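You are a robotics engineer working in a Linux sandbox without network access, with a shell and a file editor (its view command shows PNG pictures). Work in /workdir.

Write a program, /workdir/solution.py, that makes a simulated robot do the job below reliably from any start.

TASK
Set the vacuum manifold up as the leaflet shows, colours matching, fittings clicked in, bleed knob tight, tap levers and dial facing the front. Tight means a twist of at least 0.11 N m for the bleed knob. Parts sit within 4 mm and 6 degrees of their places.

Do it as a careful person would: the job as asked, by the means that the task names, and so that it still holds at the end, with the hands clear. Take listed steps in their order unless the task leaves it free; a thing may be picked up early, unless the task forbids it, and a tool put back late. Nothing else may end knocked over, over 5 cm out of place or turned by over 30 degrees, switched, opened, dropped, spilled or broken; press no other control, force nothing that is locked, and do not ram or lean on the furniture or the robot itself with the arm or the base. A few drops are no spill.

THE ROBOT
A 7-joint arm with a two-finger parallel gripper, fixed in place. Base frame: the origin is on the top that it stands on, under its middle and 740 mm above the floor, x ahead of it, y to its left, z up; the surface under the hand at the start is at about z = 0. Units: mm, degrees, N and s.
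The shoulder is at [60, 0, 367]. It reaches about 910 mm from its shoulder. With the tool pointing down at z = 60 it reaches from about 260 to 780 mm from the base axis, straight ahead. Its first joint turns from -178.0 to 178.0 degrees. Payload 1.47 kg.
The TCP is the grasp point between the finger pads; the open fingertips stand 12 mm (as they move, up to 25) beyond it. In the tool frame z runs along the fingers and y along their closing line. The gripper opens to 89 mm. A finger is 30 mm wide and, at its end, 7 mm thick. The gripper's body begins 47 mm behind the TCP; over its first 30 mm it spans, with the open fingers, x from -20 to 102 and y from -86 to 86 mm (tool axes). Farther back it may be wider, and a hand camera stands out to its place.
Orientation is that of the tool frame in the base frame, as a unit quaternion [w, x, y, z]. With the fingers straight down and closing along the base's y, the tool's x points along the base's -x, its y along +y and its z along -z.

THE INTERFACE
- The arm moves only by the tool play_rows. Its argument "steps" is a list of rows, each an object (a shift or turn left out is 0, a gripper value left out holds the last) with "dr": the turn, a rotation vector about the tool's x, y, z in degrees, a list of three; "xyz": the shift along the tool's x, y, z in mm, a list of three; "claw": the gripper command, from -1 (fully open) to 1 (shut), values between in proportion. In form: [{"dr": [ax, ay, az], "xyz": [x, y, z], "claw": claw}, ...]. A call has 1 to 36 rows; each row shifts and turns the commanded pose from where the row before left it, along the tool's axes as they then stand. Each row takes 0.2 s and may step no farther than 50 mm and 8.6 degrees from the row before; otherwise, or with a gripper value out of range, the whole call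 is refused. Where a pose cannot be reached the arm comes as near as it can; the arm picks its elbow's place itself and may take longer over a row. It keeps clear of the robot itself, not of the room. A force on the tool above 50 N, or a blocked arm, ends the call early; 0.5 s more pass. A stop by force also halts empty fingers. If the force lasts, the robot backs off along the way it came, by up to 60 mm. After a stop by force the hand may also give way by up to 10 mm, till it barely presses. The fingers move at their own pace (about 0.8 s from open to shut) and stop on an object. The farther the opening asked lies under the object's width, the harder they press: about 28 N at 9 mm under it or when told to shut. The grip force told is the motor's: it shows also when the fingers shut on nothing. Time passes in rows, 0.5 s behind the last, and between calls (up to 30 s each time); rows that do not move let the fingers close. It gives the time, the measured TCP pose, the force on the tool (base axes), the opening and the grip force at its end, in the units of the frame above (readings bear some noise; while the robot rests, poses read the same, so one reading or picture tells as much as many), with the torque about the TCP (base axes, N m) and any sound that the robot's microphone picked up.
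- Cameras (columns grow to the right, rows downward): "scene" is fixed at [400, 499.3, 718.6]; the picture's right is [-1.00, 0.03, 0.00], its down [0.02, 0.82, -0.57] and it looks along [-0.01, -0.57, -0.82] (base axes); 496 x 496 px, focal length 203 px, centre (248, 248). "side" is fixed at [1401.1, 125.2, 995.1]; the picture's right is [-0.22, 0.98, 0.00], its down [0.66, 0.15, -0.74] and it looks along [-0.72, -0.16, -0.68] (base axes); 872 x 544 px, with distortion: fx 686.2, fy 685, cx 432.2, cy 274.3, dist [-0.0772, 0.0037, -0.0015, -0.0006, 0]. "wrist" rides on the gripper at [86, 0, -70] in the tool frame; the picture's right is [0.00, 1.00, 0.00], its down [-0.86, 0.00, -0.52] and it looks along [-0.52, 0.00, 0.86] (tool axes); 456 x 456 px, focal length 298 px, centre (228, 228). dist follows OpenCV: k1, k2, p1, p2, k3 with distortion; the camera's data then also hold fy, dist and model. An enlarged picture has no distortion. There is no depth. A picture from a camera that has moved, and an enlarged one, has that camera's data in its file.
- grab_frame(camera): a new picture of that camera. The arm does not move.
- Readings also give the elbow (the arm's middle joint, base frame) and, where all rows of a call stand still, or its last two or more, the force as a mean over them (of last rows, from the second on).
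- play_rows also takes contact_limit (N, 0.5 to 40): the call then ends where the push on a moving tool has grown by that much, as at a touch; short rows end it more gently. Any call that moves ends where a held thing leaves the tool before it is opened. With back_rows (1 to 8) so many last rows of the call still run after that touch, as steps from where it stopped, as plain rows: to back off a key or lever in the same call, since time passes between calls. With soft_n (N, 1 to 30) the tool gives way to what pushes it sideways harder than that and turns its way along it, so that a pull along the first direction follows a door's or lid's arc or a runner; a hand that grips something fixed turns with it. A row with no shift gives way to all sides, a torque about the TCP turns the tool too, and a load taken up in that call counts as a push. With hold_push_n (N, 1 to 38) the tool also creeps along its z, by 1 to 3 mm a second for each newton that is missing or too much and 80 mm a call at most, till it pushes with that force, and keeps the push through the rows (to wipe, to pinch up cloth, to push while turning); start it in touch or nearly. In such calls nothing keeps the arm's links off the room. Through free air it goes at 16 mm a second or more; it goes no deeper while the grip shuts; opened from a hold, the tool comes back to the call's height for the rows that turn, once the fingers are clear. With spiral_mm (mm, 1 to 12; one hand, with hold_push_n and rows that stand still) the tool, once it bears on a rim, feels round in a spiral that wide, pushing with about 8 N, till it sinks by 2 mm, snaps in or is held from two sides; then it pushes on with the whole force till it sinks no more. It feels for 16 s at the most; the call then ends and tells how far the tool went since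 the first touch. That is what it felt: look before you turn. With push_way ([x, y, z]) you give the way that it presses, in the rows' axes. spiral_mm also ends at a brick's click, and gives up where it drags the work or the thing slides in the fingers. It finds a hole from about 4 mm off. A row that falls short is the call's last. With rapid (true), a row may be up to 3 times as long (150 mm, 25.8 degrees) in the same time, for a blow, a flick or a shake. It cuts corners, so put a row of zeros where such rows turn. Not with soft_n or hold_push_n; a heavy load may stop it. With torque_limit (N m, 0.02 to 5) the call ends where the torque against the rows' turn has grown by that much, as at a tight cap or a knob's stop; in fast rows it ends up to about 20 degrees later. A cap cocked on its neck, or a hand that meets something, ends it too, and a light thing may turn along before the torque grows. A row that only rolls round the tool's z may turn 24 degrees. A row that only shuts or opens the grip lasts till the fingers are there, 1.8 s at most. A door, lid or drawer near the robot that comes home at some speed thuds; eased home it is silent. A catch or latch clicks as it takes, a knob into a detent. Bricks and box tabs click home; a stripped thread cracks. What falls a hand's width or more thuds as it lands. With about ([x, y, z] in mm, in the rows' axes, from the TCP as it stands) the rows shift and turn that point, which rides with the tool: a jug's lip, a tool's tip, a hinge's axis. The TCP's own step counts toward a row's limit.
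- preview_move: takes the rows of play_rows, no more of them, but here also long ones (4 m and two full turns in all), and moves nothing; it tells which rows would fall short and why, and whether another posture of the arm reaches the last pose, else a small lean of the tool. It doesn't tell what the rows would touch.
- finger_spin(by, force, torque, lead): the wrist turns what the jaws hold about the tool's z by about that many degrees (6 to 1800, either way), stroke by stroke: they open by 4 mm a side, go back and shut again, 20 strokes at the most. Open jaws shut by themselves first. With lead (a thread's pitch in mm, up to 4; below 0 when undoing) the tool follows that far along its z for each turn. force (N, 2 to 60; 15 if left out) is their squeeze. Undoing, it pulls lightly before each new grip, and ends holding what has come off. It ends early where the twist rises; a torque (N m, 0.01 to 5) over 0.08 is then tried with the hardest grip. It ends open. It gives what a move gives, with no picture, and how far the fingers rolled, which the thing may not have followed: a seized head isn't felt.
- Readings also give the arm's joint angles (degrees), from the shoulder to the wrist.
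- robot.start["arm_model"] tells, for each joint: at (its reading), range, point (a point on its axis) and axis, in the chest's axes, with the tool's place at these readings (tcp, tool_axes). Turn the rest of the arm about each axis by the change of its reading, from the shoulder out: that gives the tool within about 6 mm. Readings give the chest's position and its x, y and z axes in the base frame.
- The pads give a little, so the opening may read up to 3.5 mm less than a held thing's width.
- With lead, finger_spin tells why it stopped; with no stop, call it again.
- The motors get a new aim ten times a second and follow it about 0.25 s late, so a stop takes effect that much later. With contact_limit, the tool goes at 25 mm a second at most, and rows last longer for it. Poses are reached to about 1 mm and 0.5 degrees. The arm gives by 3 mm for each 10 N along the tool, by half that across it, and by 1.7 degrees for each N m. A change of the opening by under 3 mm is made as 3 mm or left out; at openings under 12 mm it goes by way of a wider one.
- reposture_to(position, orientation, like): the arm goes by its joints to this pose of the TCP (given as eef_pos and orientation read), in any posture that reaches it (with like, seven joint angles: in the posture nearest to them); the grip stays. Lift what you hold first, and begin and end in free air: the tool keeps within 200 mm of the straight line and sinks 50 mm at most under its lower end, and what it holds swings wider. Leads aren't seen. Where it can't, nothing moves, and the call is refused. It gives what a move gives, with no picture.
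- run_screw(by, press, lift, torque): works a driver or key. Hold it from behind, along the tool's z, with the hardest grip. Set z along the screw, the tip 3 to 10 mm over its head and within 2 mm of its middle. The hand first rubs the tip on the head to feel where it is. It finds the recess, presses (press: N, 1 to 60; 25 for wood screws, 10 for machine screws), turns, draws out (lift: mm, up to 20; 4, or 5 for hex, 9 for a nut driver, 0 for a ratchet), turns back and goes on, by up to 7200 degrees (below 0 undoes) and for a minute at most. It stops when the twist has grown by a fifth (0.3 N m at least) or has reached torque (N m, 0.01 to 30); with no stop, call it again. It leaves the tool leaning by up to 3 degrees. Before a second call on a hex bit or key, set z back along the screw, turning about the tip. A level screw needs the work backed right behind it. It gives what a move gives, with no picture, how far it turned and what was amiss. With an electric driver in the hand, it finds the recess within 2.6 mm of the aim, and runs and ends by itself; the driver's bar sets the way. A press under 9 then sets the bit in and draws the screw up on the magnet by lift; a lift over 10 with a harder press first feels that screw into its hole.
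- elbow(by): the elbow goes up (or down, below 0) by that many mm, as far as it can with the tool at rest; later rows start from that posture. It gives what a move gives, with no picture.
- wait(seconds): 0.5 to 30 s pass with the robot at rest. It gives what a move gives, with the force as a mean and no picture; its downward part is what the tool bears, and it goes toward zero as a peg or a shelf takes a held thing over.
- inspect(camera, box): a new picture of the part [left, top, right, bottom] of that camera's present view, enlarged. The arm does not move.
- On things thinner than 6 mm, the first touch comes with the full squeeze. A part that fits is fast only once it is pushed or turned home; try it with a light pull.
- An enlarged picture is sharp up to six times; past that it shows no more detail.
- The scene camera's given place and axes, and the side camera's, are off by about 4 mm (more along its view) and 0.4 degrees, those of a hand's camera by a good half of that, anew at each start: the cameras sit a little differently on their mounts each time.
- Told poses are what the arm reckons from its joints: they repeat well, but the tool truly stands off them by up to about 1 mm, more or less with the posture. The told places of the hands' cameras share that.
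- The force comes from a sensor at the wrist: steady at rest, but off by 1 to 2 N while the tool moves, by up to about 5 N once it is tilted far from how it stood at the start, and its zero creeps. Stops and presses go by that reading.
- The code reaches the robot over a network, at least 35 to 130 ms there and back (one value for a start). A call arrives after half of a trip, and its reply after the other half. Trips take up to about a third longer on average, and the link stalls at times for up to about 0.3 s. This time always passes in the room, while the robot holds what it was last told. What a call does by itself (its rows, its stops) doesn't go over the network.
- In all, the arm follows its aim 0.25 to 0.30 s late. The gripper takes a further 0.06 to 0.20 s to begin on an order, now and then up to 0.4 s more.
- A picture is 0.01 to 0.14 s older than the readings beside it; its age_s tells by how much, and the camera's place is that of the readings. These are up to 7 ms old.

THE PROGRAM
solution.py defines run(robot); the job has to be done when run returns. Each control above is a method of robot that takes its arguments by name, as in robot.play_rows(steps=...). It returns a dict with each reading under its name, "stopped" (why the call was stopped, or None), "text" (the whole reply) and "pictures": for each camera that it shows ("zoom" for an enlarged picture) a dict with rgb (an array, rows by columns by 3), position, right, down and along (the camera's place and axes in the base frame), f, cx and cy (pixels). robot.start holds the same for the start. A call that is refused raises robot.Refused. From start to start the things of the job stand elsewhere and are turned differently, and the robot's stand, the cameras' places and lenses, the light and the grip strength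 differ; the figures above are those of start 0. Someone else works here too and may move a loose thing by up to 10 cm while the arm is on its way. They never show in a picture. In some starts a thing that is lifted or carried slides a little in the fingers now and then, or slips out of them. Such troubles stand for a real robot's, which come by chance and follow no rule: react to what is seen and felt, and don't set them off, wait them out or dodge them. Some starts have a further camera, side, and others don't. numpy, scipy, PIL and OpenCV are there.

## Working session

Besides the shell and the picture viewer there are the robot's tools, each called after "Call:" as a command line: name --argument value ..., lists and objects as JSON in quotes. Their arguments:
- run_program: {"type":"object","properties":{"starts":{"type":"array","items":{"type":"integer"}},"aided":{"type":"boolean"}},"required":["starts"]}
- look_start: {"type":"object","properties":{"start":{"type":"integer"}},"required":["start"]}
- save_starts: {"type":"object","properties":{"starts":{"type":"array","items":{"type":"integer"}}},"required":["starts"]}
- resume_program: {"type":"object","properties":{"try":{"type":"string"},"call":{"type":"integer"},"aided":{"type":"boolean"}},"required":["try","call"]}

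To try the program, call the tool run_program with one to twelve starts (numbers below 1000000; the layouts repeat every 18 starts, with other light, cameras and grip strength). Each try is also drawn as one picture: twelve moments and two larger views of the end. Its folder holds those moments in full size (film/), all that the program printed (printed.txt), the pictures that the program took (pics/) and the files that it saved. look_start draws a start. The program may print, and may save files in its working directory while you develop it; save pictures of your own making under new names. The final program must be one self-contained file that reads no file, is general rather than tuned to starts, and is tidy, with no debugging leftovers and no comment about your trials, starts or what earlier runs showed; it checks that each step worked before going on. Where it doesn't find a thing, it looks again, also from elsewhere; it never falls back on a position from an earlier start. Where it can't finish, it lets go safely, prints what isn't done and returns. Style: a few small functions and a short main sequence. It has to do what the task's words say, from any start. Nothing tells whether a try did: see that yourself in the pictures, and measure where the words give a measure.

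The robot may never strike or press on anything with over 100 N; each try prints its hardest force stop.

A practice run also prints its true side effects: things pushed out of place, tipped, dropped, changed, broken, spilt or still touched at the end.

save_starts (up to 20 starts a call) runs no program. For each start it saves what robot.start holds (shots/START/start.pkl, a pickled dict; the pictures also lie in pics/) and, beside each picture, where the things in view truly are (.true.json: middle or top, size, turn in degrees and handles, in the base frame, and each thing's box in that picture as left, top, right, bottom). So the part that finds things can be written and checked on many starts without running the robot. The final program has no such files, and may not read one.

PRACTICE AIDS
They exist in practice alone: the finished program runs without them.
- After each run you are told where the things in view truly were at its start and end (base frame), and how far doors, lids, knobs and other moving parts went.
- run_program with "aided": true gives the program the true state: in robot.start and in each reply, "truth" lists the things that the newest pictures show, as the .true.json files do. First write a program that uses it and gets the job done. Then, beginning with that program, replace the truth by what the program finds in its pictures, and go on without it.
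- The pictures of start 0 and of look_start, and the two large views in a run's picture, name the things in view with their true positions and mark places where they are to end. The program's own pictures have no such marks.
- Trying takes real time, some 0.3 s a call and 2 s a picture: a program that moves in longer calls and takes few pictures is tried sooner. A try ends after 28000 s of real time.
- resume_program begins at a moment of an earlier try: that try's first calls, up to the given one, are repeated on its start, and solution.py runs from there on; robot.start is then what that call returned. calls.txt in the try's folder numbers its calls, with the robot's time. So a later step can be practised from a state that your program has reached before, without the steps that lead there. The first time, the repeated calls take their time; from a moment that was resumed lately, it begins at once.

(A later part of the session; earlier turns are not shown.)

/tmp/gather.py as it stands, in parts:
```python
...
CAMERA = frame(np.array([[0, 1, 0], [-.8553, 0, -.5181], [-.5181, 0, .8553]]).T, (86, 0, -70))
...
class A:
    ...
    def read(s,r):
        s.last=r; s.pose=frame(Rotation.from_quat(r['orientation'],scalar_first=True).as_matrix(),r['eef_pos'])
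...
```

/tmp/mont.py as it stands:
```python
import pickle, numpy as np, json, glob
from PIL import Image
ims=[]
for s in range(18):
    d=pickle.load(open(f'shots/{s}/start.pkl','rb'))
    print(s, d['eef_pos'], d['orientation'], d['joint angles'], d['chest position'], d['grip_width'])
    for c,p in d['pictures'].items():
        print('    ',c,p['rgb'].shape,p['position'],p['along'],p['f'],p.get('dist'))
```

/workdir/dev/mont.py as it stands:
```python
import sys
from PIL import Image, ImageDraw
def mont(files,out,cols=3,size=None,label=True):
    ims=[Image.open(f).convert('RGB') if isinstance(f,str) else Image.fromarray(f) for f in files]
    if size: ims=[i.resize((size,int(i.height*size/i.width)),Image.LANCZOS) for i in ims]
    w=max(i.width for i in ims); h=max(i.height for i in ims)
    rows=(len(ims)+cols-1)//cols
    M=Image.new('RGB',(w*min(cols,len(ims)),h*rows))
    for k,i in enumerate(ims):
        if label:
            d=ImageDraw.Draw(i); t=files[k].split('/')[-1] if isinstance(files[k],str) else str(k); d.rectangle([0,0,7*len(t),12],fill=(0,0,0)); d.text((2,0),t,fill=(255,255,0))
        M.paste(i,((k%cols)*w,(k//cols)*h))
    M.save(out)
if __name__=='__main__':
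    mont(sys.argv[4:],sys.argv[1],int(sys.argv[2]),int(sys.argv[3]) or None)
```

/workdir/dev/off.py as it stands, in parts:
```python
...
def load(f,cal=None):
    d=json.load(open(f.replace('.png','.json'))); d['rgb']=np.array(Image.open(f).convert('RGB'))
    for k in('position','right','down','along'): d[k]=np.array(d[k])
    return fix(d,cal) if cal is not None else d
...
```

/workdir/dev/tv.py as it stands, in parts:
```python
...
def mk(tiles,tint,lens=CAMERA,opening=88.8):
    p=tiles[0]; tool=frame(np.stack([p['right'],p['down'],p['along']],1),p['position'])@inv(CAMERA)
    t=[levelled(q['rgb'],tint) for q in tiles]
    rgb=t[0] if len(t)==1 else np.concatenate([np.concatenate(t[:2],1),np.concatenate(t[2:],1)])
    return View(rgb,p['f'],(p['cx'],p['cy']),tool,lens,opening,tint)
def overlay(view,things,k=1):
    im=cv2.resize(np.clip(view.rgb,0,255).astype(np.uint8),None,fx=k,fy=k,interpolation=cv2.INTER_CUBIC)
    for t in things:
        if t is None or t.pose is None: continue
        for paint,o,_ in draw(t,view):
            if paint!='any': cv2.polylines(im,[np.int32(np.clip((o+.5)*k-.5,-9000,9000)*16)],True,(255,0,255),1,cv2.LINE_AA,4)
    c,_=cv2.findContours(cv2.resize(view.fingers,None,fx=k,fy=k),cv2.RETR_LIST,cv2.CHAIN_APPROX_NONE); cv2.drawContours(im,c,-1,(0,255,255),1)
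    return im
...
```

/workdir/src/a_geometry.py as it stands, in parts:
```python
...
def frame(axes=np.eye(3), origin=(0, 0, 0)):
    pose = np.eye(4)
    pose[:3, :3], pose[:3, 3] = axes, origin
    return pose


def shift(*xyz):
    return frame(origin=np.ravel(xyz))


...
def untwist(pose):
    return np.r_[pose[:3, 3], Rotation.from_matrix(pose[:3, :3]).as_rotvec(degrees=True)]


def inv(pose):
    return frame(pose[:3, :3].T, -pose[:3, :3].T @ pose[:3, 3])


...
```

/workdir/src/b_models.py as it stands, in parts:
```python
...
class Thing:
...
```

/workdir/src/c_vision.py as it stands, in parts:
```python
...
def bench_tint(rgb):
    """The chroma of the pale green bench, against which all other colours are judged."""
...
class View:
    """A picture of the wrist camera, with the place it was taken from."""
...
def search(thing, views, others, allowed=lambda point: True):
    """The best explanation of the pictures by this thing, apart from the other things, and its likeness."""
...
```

View /tmp/o1.png

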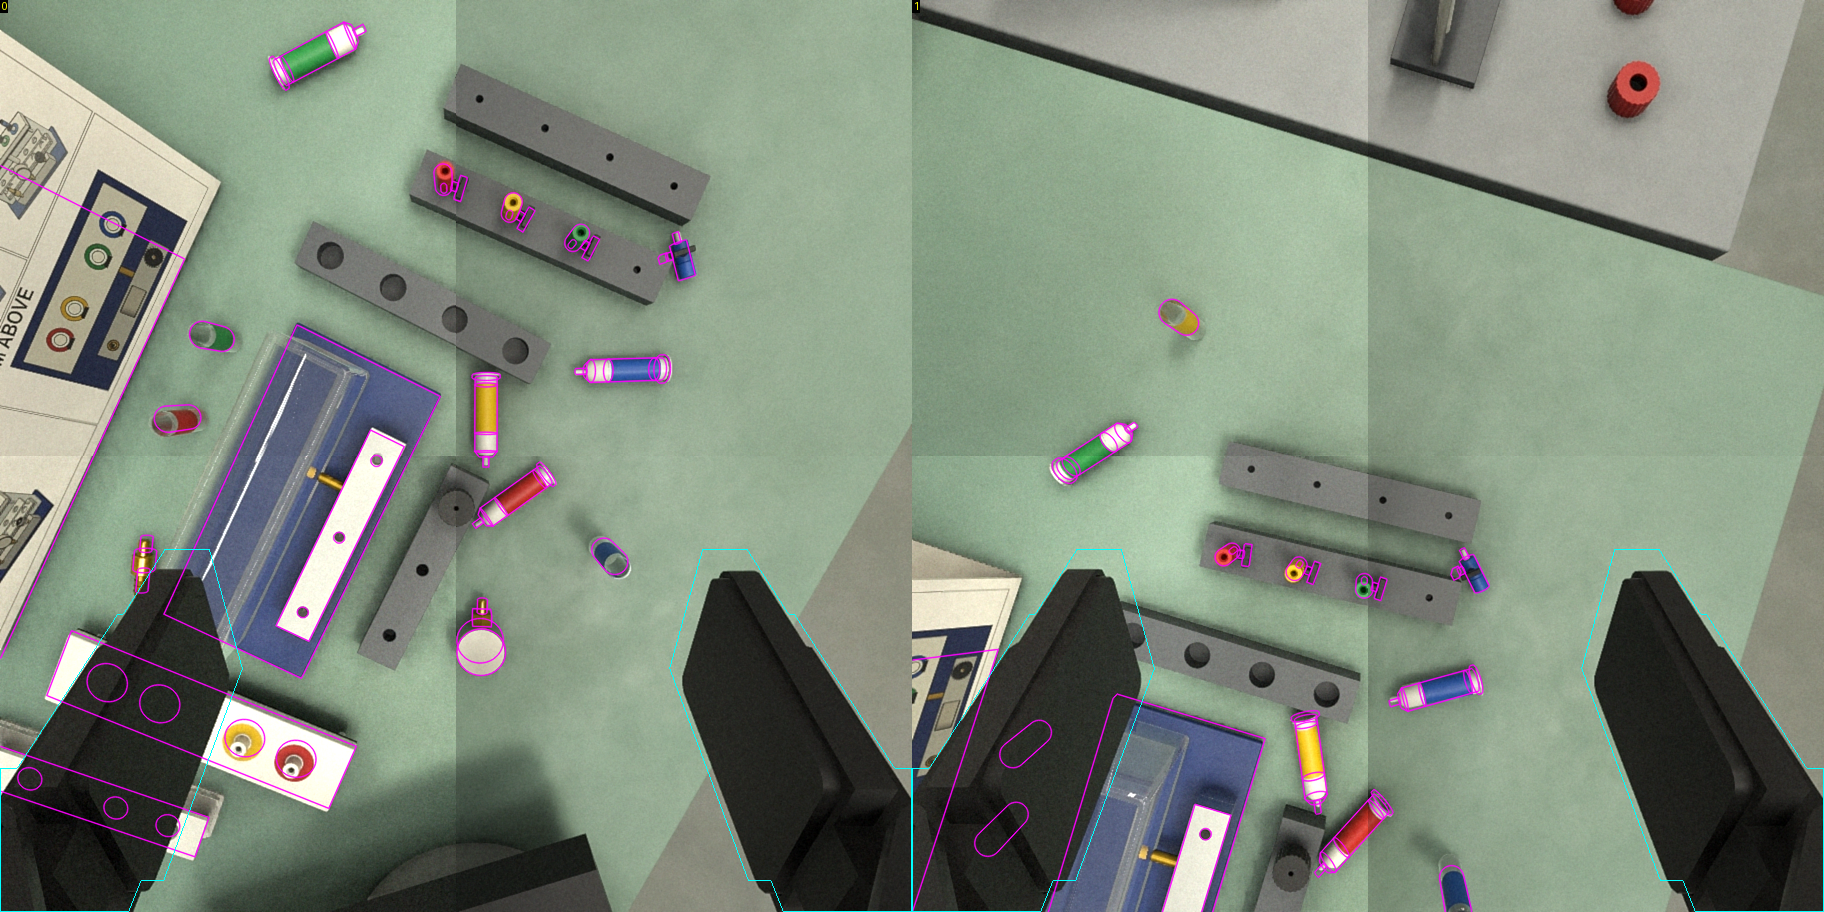

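View /workdir/start0/pics/000_scene.png

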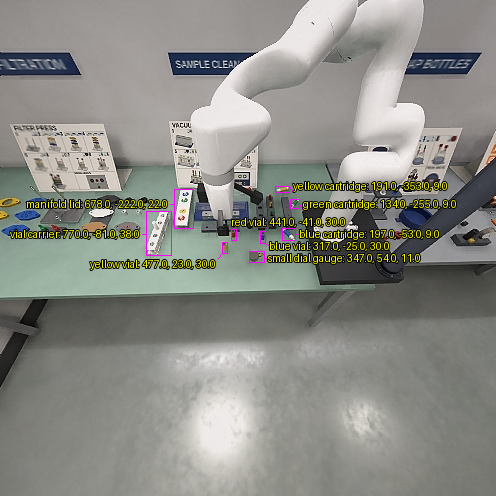

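```bash
cd /workdir && cat > /tmp/a.py <<'E'
exec(open('/workdir/dev/tv.py').read())
for s in range(18):
    d=pickle.load(open(f'shots/{s}/start.pkl','rb'))
    if s==0:
        print(d.keys()); 
        for k,v in d['arm_model'].items(): print(k,v)
    T=frame(Rotation.from_quat(d['orientation'],scalar_first=True).as_matrix(),d['eef_pos'])
    p=d['pictures']['wrist']; C=frame(np.stack([p['right'],p['down'],p['along']],1),p['position'])
    print(s,untwist(inv(CAMERA)@inv(T)@C),p['f'],p['rgb'].shape,[k for k in p if k not in('rgb','position','right','down','along','f','cx','cy')],list(d['pictures']),d['chest position'],np.array(d['joint angles']))
E
python3 /tmp/a.py; python3 dev/mont.py /tmp/m.png 6 330 $(for s in $(seq 0 17); do ls shots/$s/pics/*scene.png; done)
```

```text
dict_keys(['stopped', 'text', 't', 'eef_pos', 'orientation', 'contact_force', 'moment', 'grip_width', 'grasp_force', 'joint angles', 'elbow', 'chest position', 'chest axes', 'pictures', 'arm_model'])
at [89.67, -28.92, -71.11, 134.08, -31.79, 60.17, -141.9]
range [[-175.0, 175.0], [-116.0, 118.0], [-175.0, 175.0], [-3.0, 181.0], [-175.0, 175.0], [-95.0, 178.0], [-175.0, 175.0]]
point [[60.0, 0.0, 0.0], [60.0, 0.0, 0.0], [59.2, -141.7, 256.5], [108.9, -127.1, 264.7], [393.7, 44.5, 151.8], [393.7, 44.5, 151.8], [453.6, 91.6, 54.9]]
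axis [[0.0, 0.0, 1.0], [-1.0, 0.0058, 0.0], [-0.0028, -0.4836, 0.8753], [-0.3189, 0.83, 0.4576], [0.6828, 0.5361, -0.4964], [-0.6174, 0.7867, 0.0003], [0.0008, 0.001, -1.0]]
slides [False, False, False, False, False, False, False]
tcp [453.7, 91.7, -94.9]
tool_axes [[-1.0, -0.0005, -0.0008], [-0.0005, 1.0, 0.001], [0.0008, 0.001, -1.0]]
0 [ 0.74  0.34  0.21  0.   -0.14 -0.15] 298.0 (456, 456, 3) ['age_s'] ['scene', 'wrist', 'side'] [-0.1, 0.0, 367.0] [  89.7  -28.9  -71.1  134.1  -31.8   60.2 -141.9]
1 [ 0.4   0.74  0.33  0.07 -0.02 -0.02] 298.0 (456, 456, 3) ['age_s'] ['scene', 'wrist', 'side'] [-0.1, 0.2, 366.8] [-50.2 -17.4  30.  135.1   9.8  60.3 153.7]
2 [0.8  0.47 0.08 0.13 0.03 0.07] 298.0 (456, 456, 3) ['age_s'] ['scene', 'wrist', 'side'] [-0.0, 0.0, 367.0] [  52.2   -0.5    6.7  123.6    0.    56.9 -121.1]
3 [ 0.9   0.6   0.36 -0.03 -0.    0.05] 298.0 (456, 456, 3) ['age_s'] ['scene', 'wrist', 'side'] [0.1, -0.1, 367.1] [  71.9  -23.   -46.2  141.9  -19.9   56.2 -140.5]
4 [-0.07  0.62  0.14  0.05 -0.02 -0.01] 298.0 (456, 456, 3) ['age_s'] ['scene', 'wrist', 'side'] [0.1, -0.1, 367.0] [  59.9   -8.     5.7  129.6    0.9   58.4 -114.9]
5 [ 0.9  -0.43 -0.26  0.12 -0.07  0.06] 298.0 (456, 456, 3) ['age_s'] ['scene', 'wrist', 'side'] [-0.0, 0.0, 366.8] [  92.9  -31.6  -67.5  130.9  -32.    66.1 -136.9]
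6 [ 0.1   1.16  0.59  0.05  0.08 -0.04] 298.0 (456, 456, 3) ['age_s'] ['scene', 'wrist', 'side'] [0.1, -0.1, 367.0] [  11.2    4.8   20.   118.2   -2.    57.3 -147.8]
7 [ 0.9   0.39  0.12 -0.03  0.11 -0.11] 298.0 (456, 456, 3) ['age_s'] ['scene', 'wrist', 'side'] [0.0, 0.1, 367.1] [-98.4 -53.9  72.5 130.3  51.9  78.7 129.4]
8 [ 0.8  -0.2  -0.24  0.1  -0.09 -0.01] 298.0 (456, 456, 3) ['age_s'] ['scene', 'wrist', 'side'] [-0.1, -0.0, 367.1] [  69.3    3.5    6.2  116.9   -0.5   59.6 -104.3]
9 [1.05 0.44 0.34 0.06 0.06 0.09] 298.0 (456, 456, 3) ['age_s'] ['scene', 'wrist', 'side'] [-0.1, -0.1, 367.1] [  63.8  -16.9    6.6  142.8    2.4   54.1 -110.9]
10 [ 0.27  0.78  0.29  0.03  0.02 -0.01] 298.0 (456, 456, 3) ['age_s'] ['scene', 'wrist', 'side'] [-0.1, -0.1, 367.1] [  88.   -41.5  -66.9  127.6  -38.8   75.6 -140.8]
11 [-0.1  -0.34 -0.52  0.13 -0.    0.05] 298.0 (456, 456, 3) ['age_s'] ['scene', 'wrist', 'side'] [-0.0, -0.1, 367.0] [  71.9  -34.   -44.2  134.   -24.    73.2 -139.6]
12 [-0.21  1.08  0.54  0.09 -0.   -0.03] 298.0 (456, 456, 3) ['age_s'] ['scene', 'wrist', 'side'] [0.1, 0.2, 367.1] [-55.7  -2.1   1.  118.6  -0.1  63.3 125.3]
13 [-0.7   0.07 -0.31 -0.01 -0.03 -0.03] 298.0 (456, 456, 3) ['age_s'] ['scene', 'wrist', 'side'] [-0.2, 0.2, 366.9] [-67.   -9.9   4.  127.    0.8  62.9 116.6]
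14 [-0.2  -0.22 -0.6   0.03  0.05  0.  ] 298.0 (456, 456, 3) ['age_s'] ['scene', 'wrist', 'side'] [-0.1, 0.2, 367.0] [-97.7  -3.1   0.5 117.3   0.   65.7  82.7]
15 [-0.3   1.13  0.45  0.09 -0.04  0.03] 298.0 (456, 456, 3) ['age_s'] ['scene', 'wrist', 'side'] [0.1, -0.0, 367.1] [  40.5  -11.8   -1.7  123.4   -0.4   68.4 -141. ]
16 [ 0.53  0.24 -0.21  0.07  0.13  0.03] 298.0 (456, 456, 3) ['age_s'] ['scene', 'wrist', 'side'] [0.0, -0.1, 367.0] [  35.8    4.6    6.5  117.1   -0.6   58.4 -137.4]
17 [-0.4  -0.15 -0.33 -0.05 -0.03  0.03] 298.0 (456, 456, 3) ['age_s'] ['scene', 'wrist', 'side'] [0.0, -0.0, 367.2] [  70.1  -31.2  -47.7  147.3  -26.9   57.8 -138. ]
```

View /tmp/m.png

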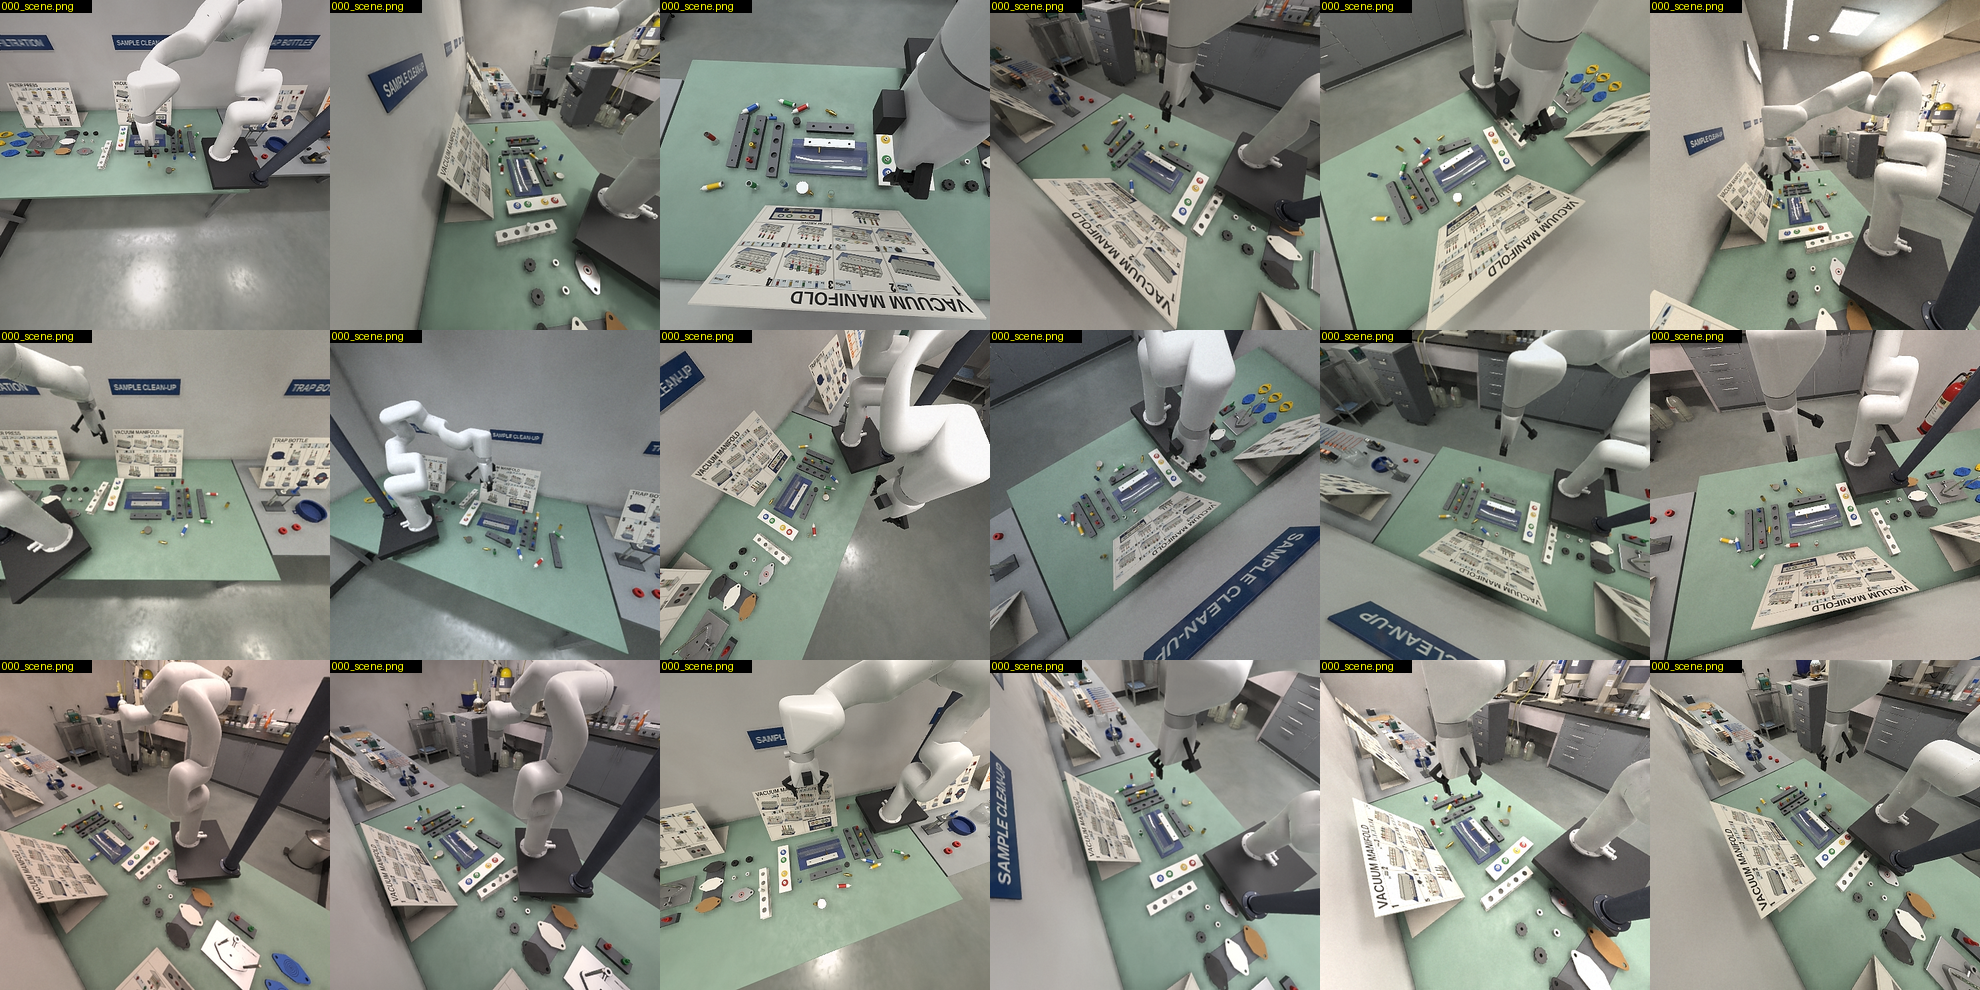

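```bash
cd /workdir && cat dev/off.py | head -40; cat > /tmp/a.py <<'E'
exec(open('/workdir/dev/tv.py').read())
from PIL import Image
ims=[]
for s in (2,3,11,14):
    d=pickle.load(open(f'runs/008_start{s}/survey.pkl','rb')); tint=bench_tint(d['first']['rgb'])
    views=[mk(d[u],tint) for u in(-230,50,330)]
    M,sc=search(Thing('manifold'),views,[]); print(s,untwist(M.pose))
    st=pickle.load(open(f'shots/{s}/start.pkl','rb')); p=st['pictures']['scene']
    v=View(p['rgb'].astype(np.float32),p['f'],(p['cx'],p['cy']),frame(np.stack([p['right'],p['down'],p['along']],1),p['position']),np.eye(4),88,tint); v.fingers[:]=0
    ims.append(overlay(v,[M,Thing('leaflet',pose=M.pose@shift(-20,147,0))],2))
mont(ims,'/tmp/m.png',2,800)
E
python3 /tmp/a.py
```

```text
import json,glob,sys,numpy as np,cv2
from PIL import Image
from scipy.spatial.transform import Rotation as Rot
np.set_printoptions(precision=2, suppress=True, linewidth=160)
def load(f,cal=None):
    d=json.load(open(f.replace('.png','.json'))); d['rgb']=np.array(Image.open(f).convert('RGB'))
    for k in('position','right','down','along'): d[k]=np.array(d[k])
    return fix(d,cal) if cal is not None else d
def fix(d,cal):
    d=dict(d); R=np.stack([d['right'],d['down'],d['along']],1)
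    d['position']=d['position']+R@cal[:3]; R=R@Rot.from_rotvec(np.radians(cal[3:6])).as_matrix()
    d['right'],d['down'],d['along']=R.T; return d
def proj(pic,P):
    d=np.asarray(P,float)-pic['position']; z=d@pic['along']
    return np.stack([pic['cx']-.5+pic['f']*(d@pic['right'])/z,pic['cy']-.5+pic['f']*(d@pic['down'])/z],-1)
def ray(pic,uv):
    uv=np.asarray(uv,float)
    return pic['along']+((uv[...,:1]-pic['cx']+.5)*pic['right']+(uv[...,1:]-pic['cy']+.5)*pic['down'])/pic['f']
def onz(pic,uv,z):
    d=ray(pic,uv); return pic['position']+d*((z-pic['position'][2])/d[...,2:])
def tri(obs):
    A=np.zeros((3,3));b=np.zeros(3)
    for p,uv in obs:
        d=ray(p,uv);d/=np.linalg.norm(d);M=np.eye(3)-np.outer(d,d);A+=M;b+=M@p['position']
    return np.linalg.solve(A,b)
def rect(pic,o,ex,ey,xr,yr,k=8,grid=5):
    "picture on the plane through o with axes ex (right), ey (up); ticks in mm"
    xs=np.arange(xr[0],xr[1],1/k);ys=np.arange(yr[1],yr[0],-1/k)
    P=np.asarray(o,float)+xs[None,:,None]*np.asarray(ex,float)+ys[:,None,None]*np.asarray(ey,float)
    uv=proj(pic,P).astype(np.float32); im=cv2.remap(pic['rgb'],uv[...,0],uv[...,1],cv2.INTER_CUBIC); ov=im.copy()
    for x in range(int(np.ceil(xr[0]/grid))*grid,int(xr[1])+1,grid):
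        u=int(round((x-xr[0])*k)); cv2.line(ov,(u,0),(u,im.shape[0]),(255,0,255),1)
    for y in range(int(np.ceil(yr[0]/grid))*grid,int(yr[1])+1,grid):
        v=int(round((yr[1]-y)*k)); cv2.line(ov,(0,v),(im.shape[1],v),(255,0,255),1)
    im=cv2.addWeighted(im,.65,ov,.35,0)
    for x in range(int(np.ceil(xr[0]/grid/2))*grid*2,int(xr[1])+1,2*grid): cv2.putText(im,str(x),(int((x-xr[0])*k)+2,im.shape[0]-4),0,.4,(255,0,255),1)
    for y in range(int(np.ceil(yr[0]/grid/2))*grid*2,int(yr[1])+1,2*grid): cv2.putText(im,str(y),(2,int((yr[1]-y)*k)-2),0,.4,(255,0,255),1)
    return im
2 [398.52 333.1   -0.     0.     0.    -0.06]
3 [402.21 282.07  -0.01   0.    -0.    -0.22]
11 [352.48 282.38  -0.01   0.    -0.    -0.18]
14 [ 114.51 -449.28   -0.      0.      0.     89.93]
```

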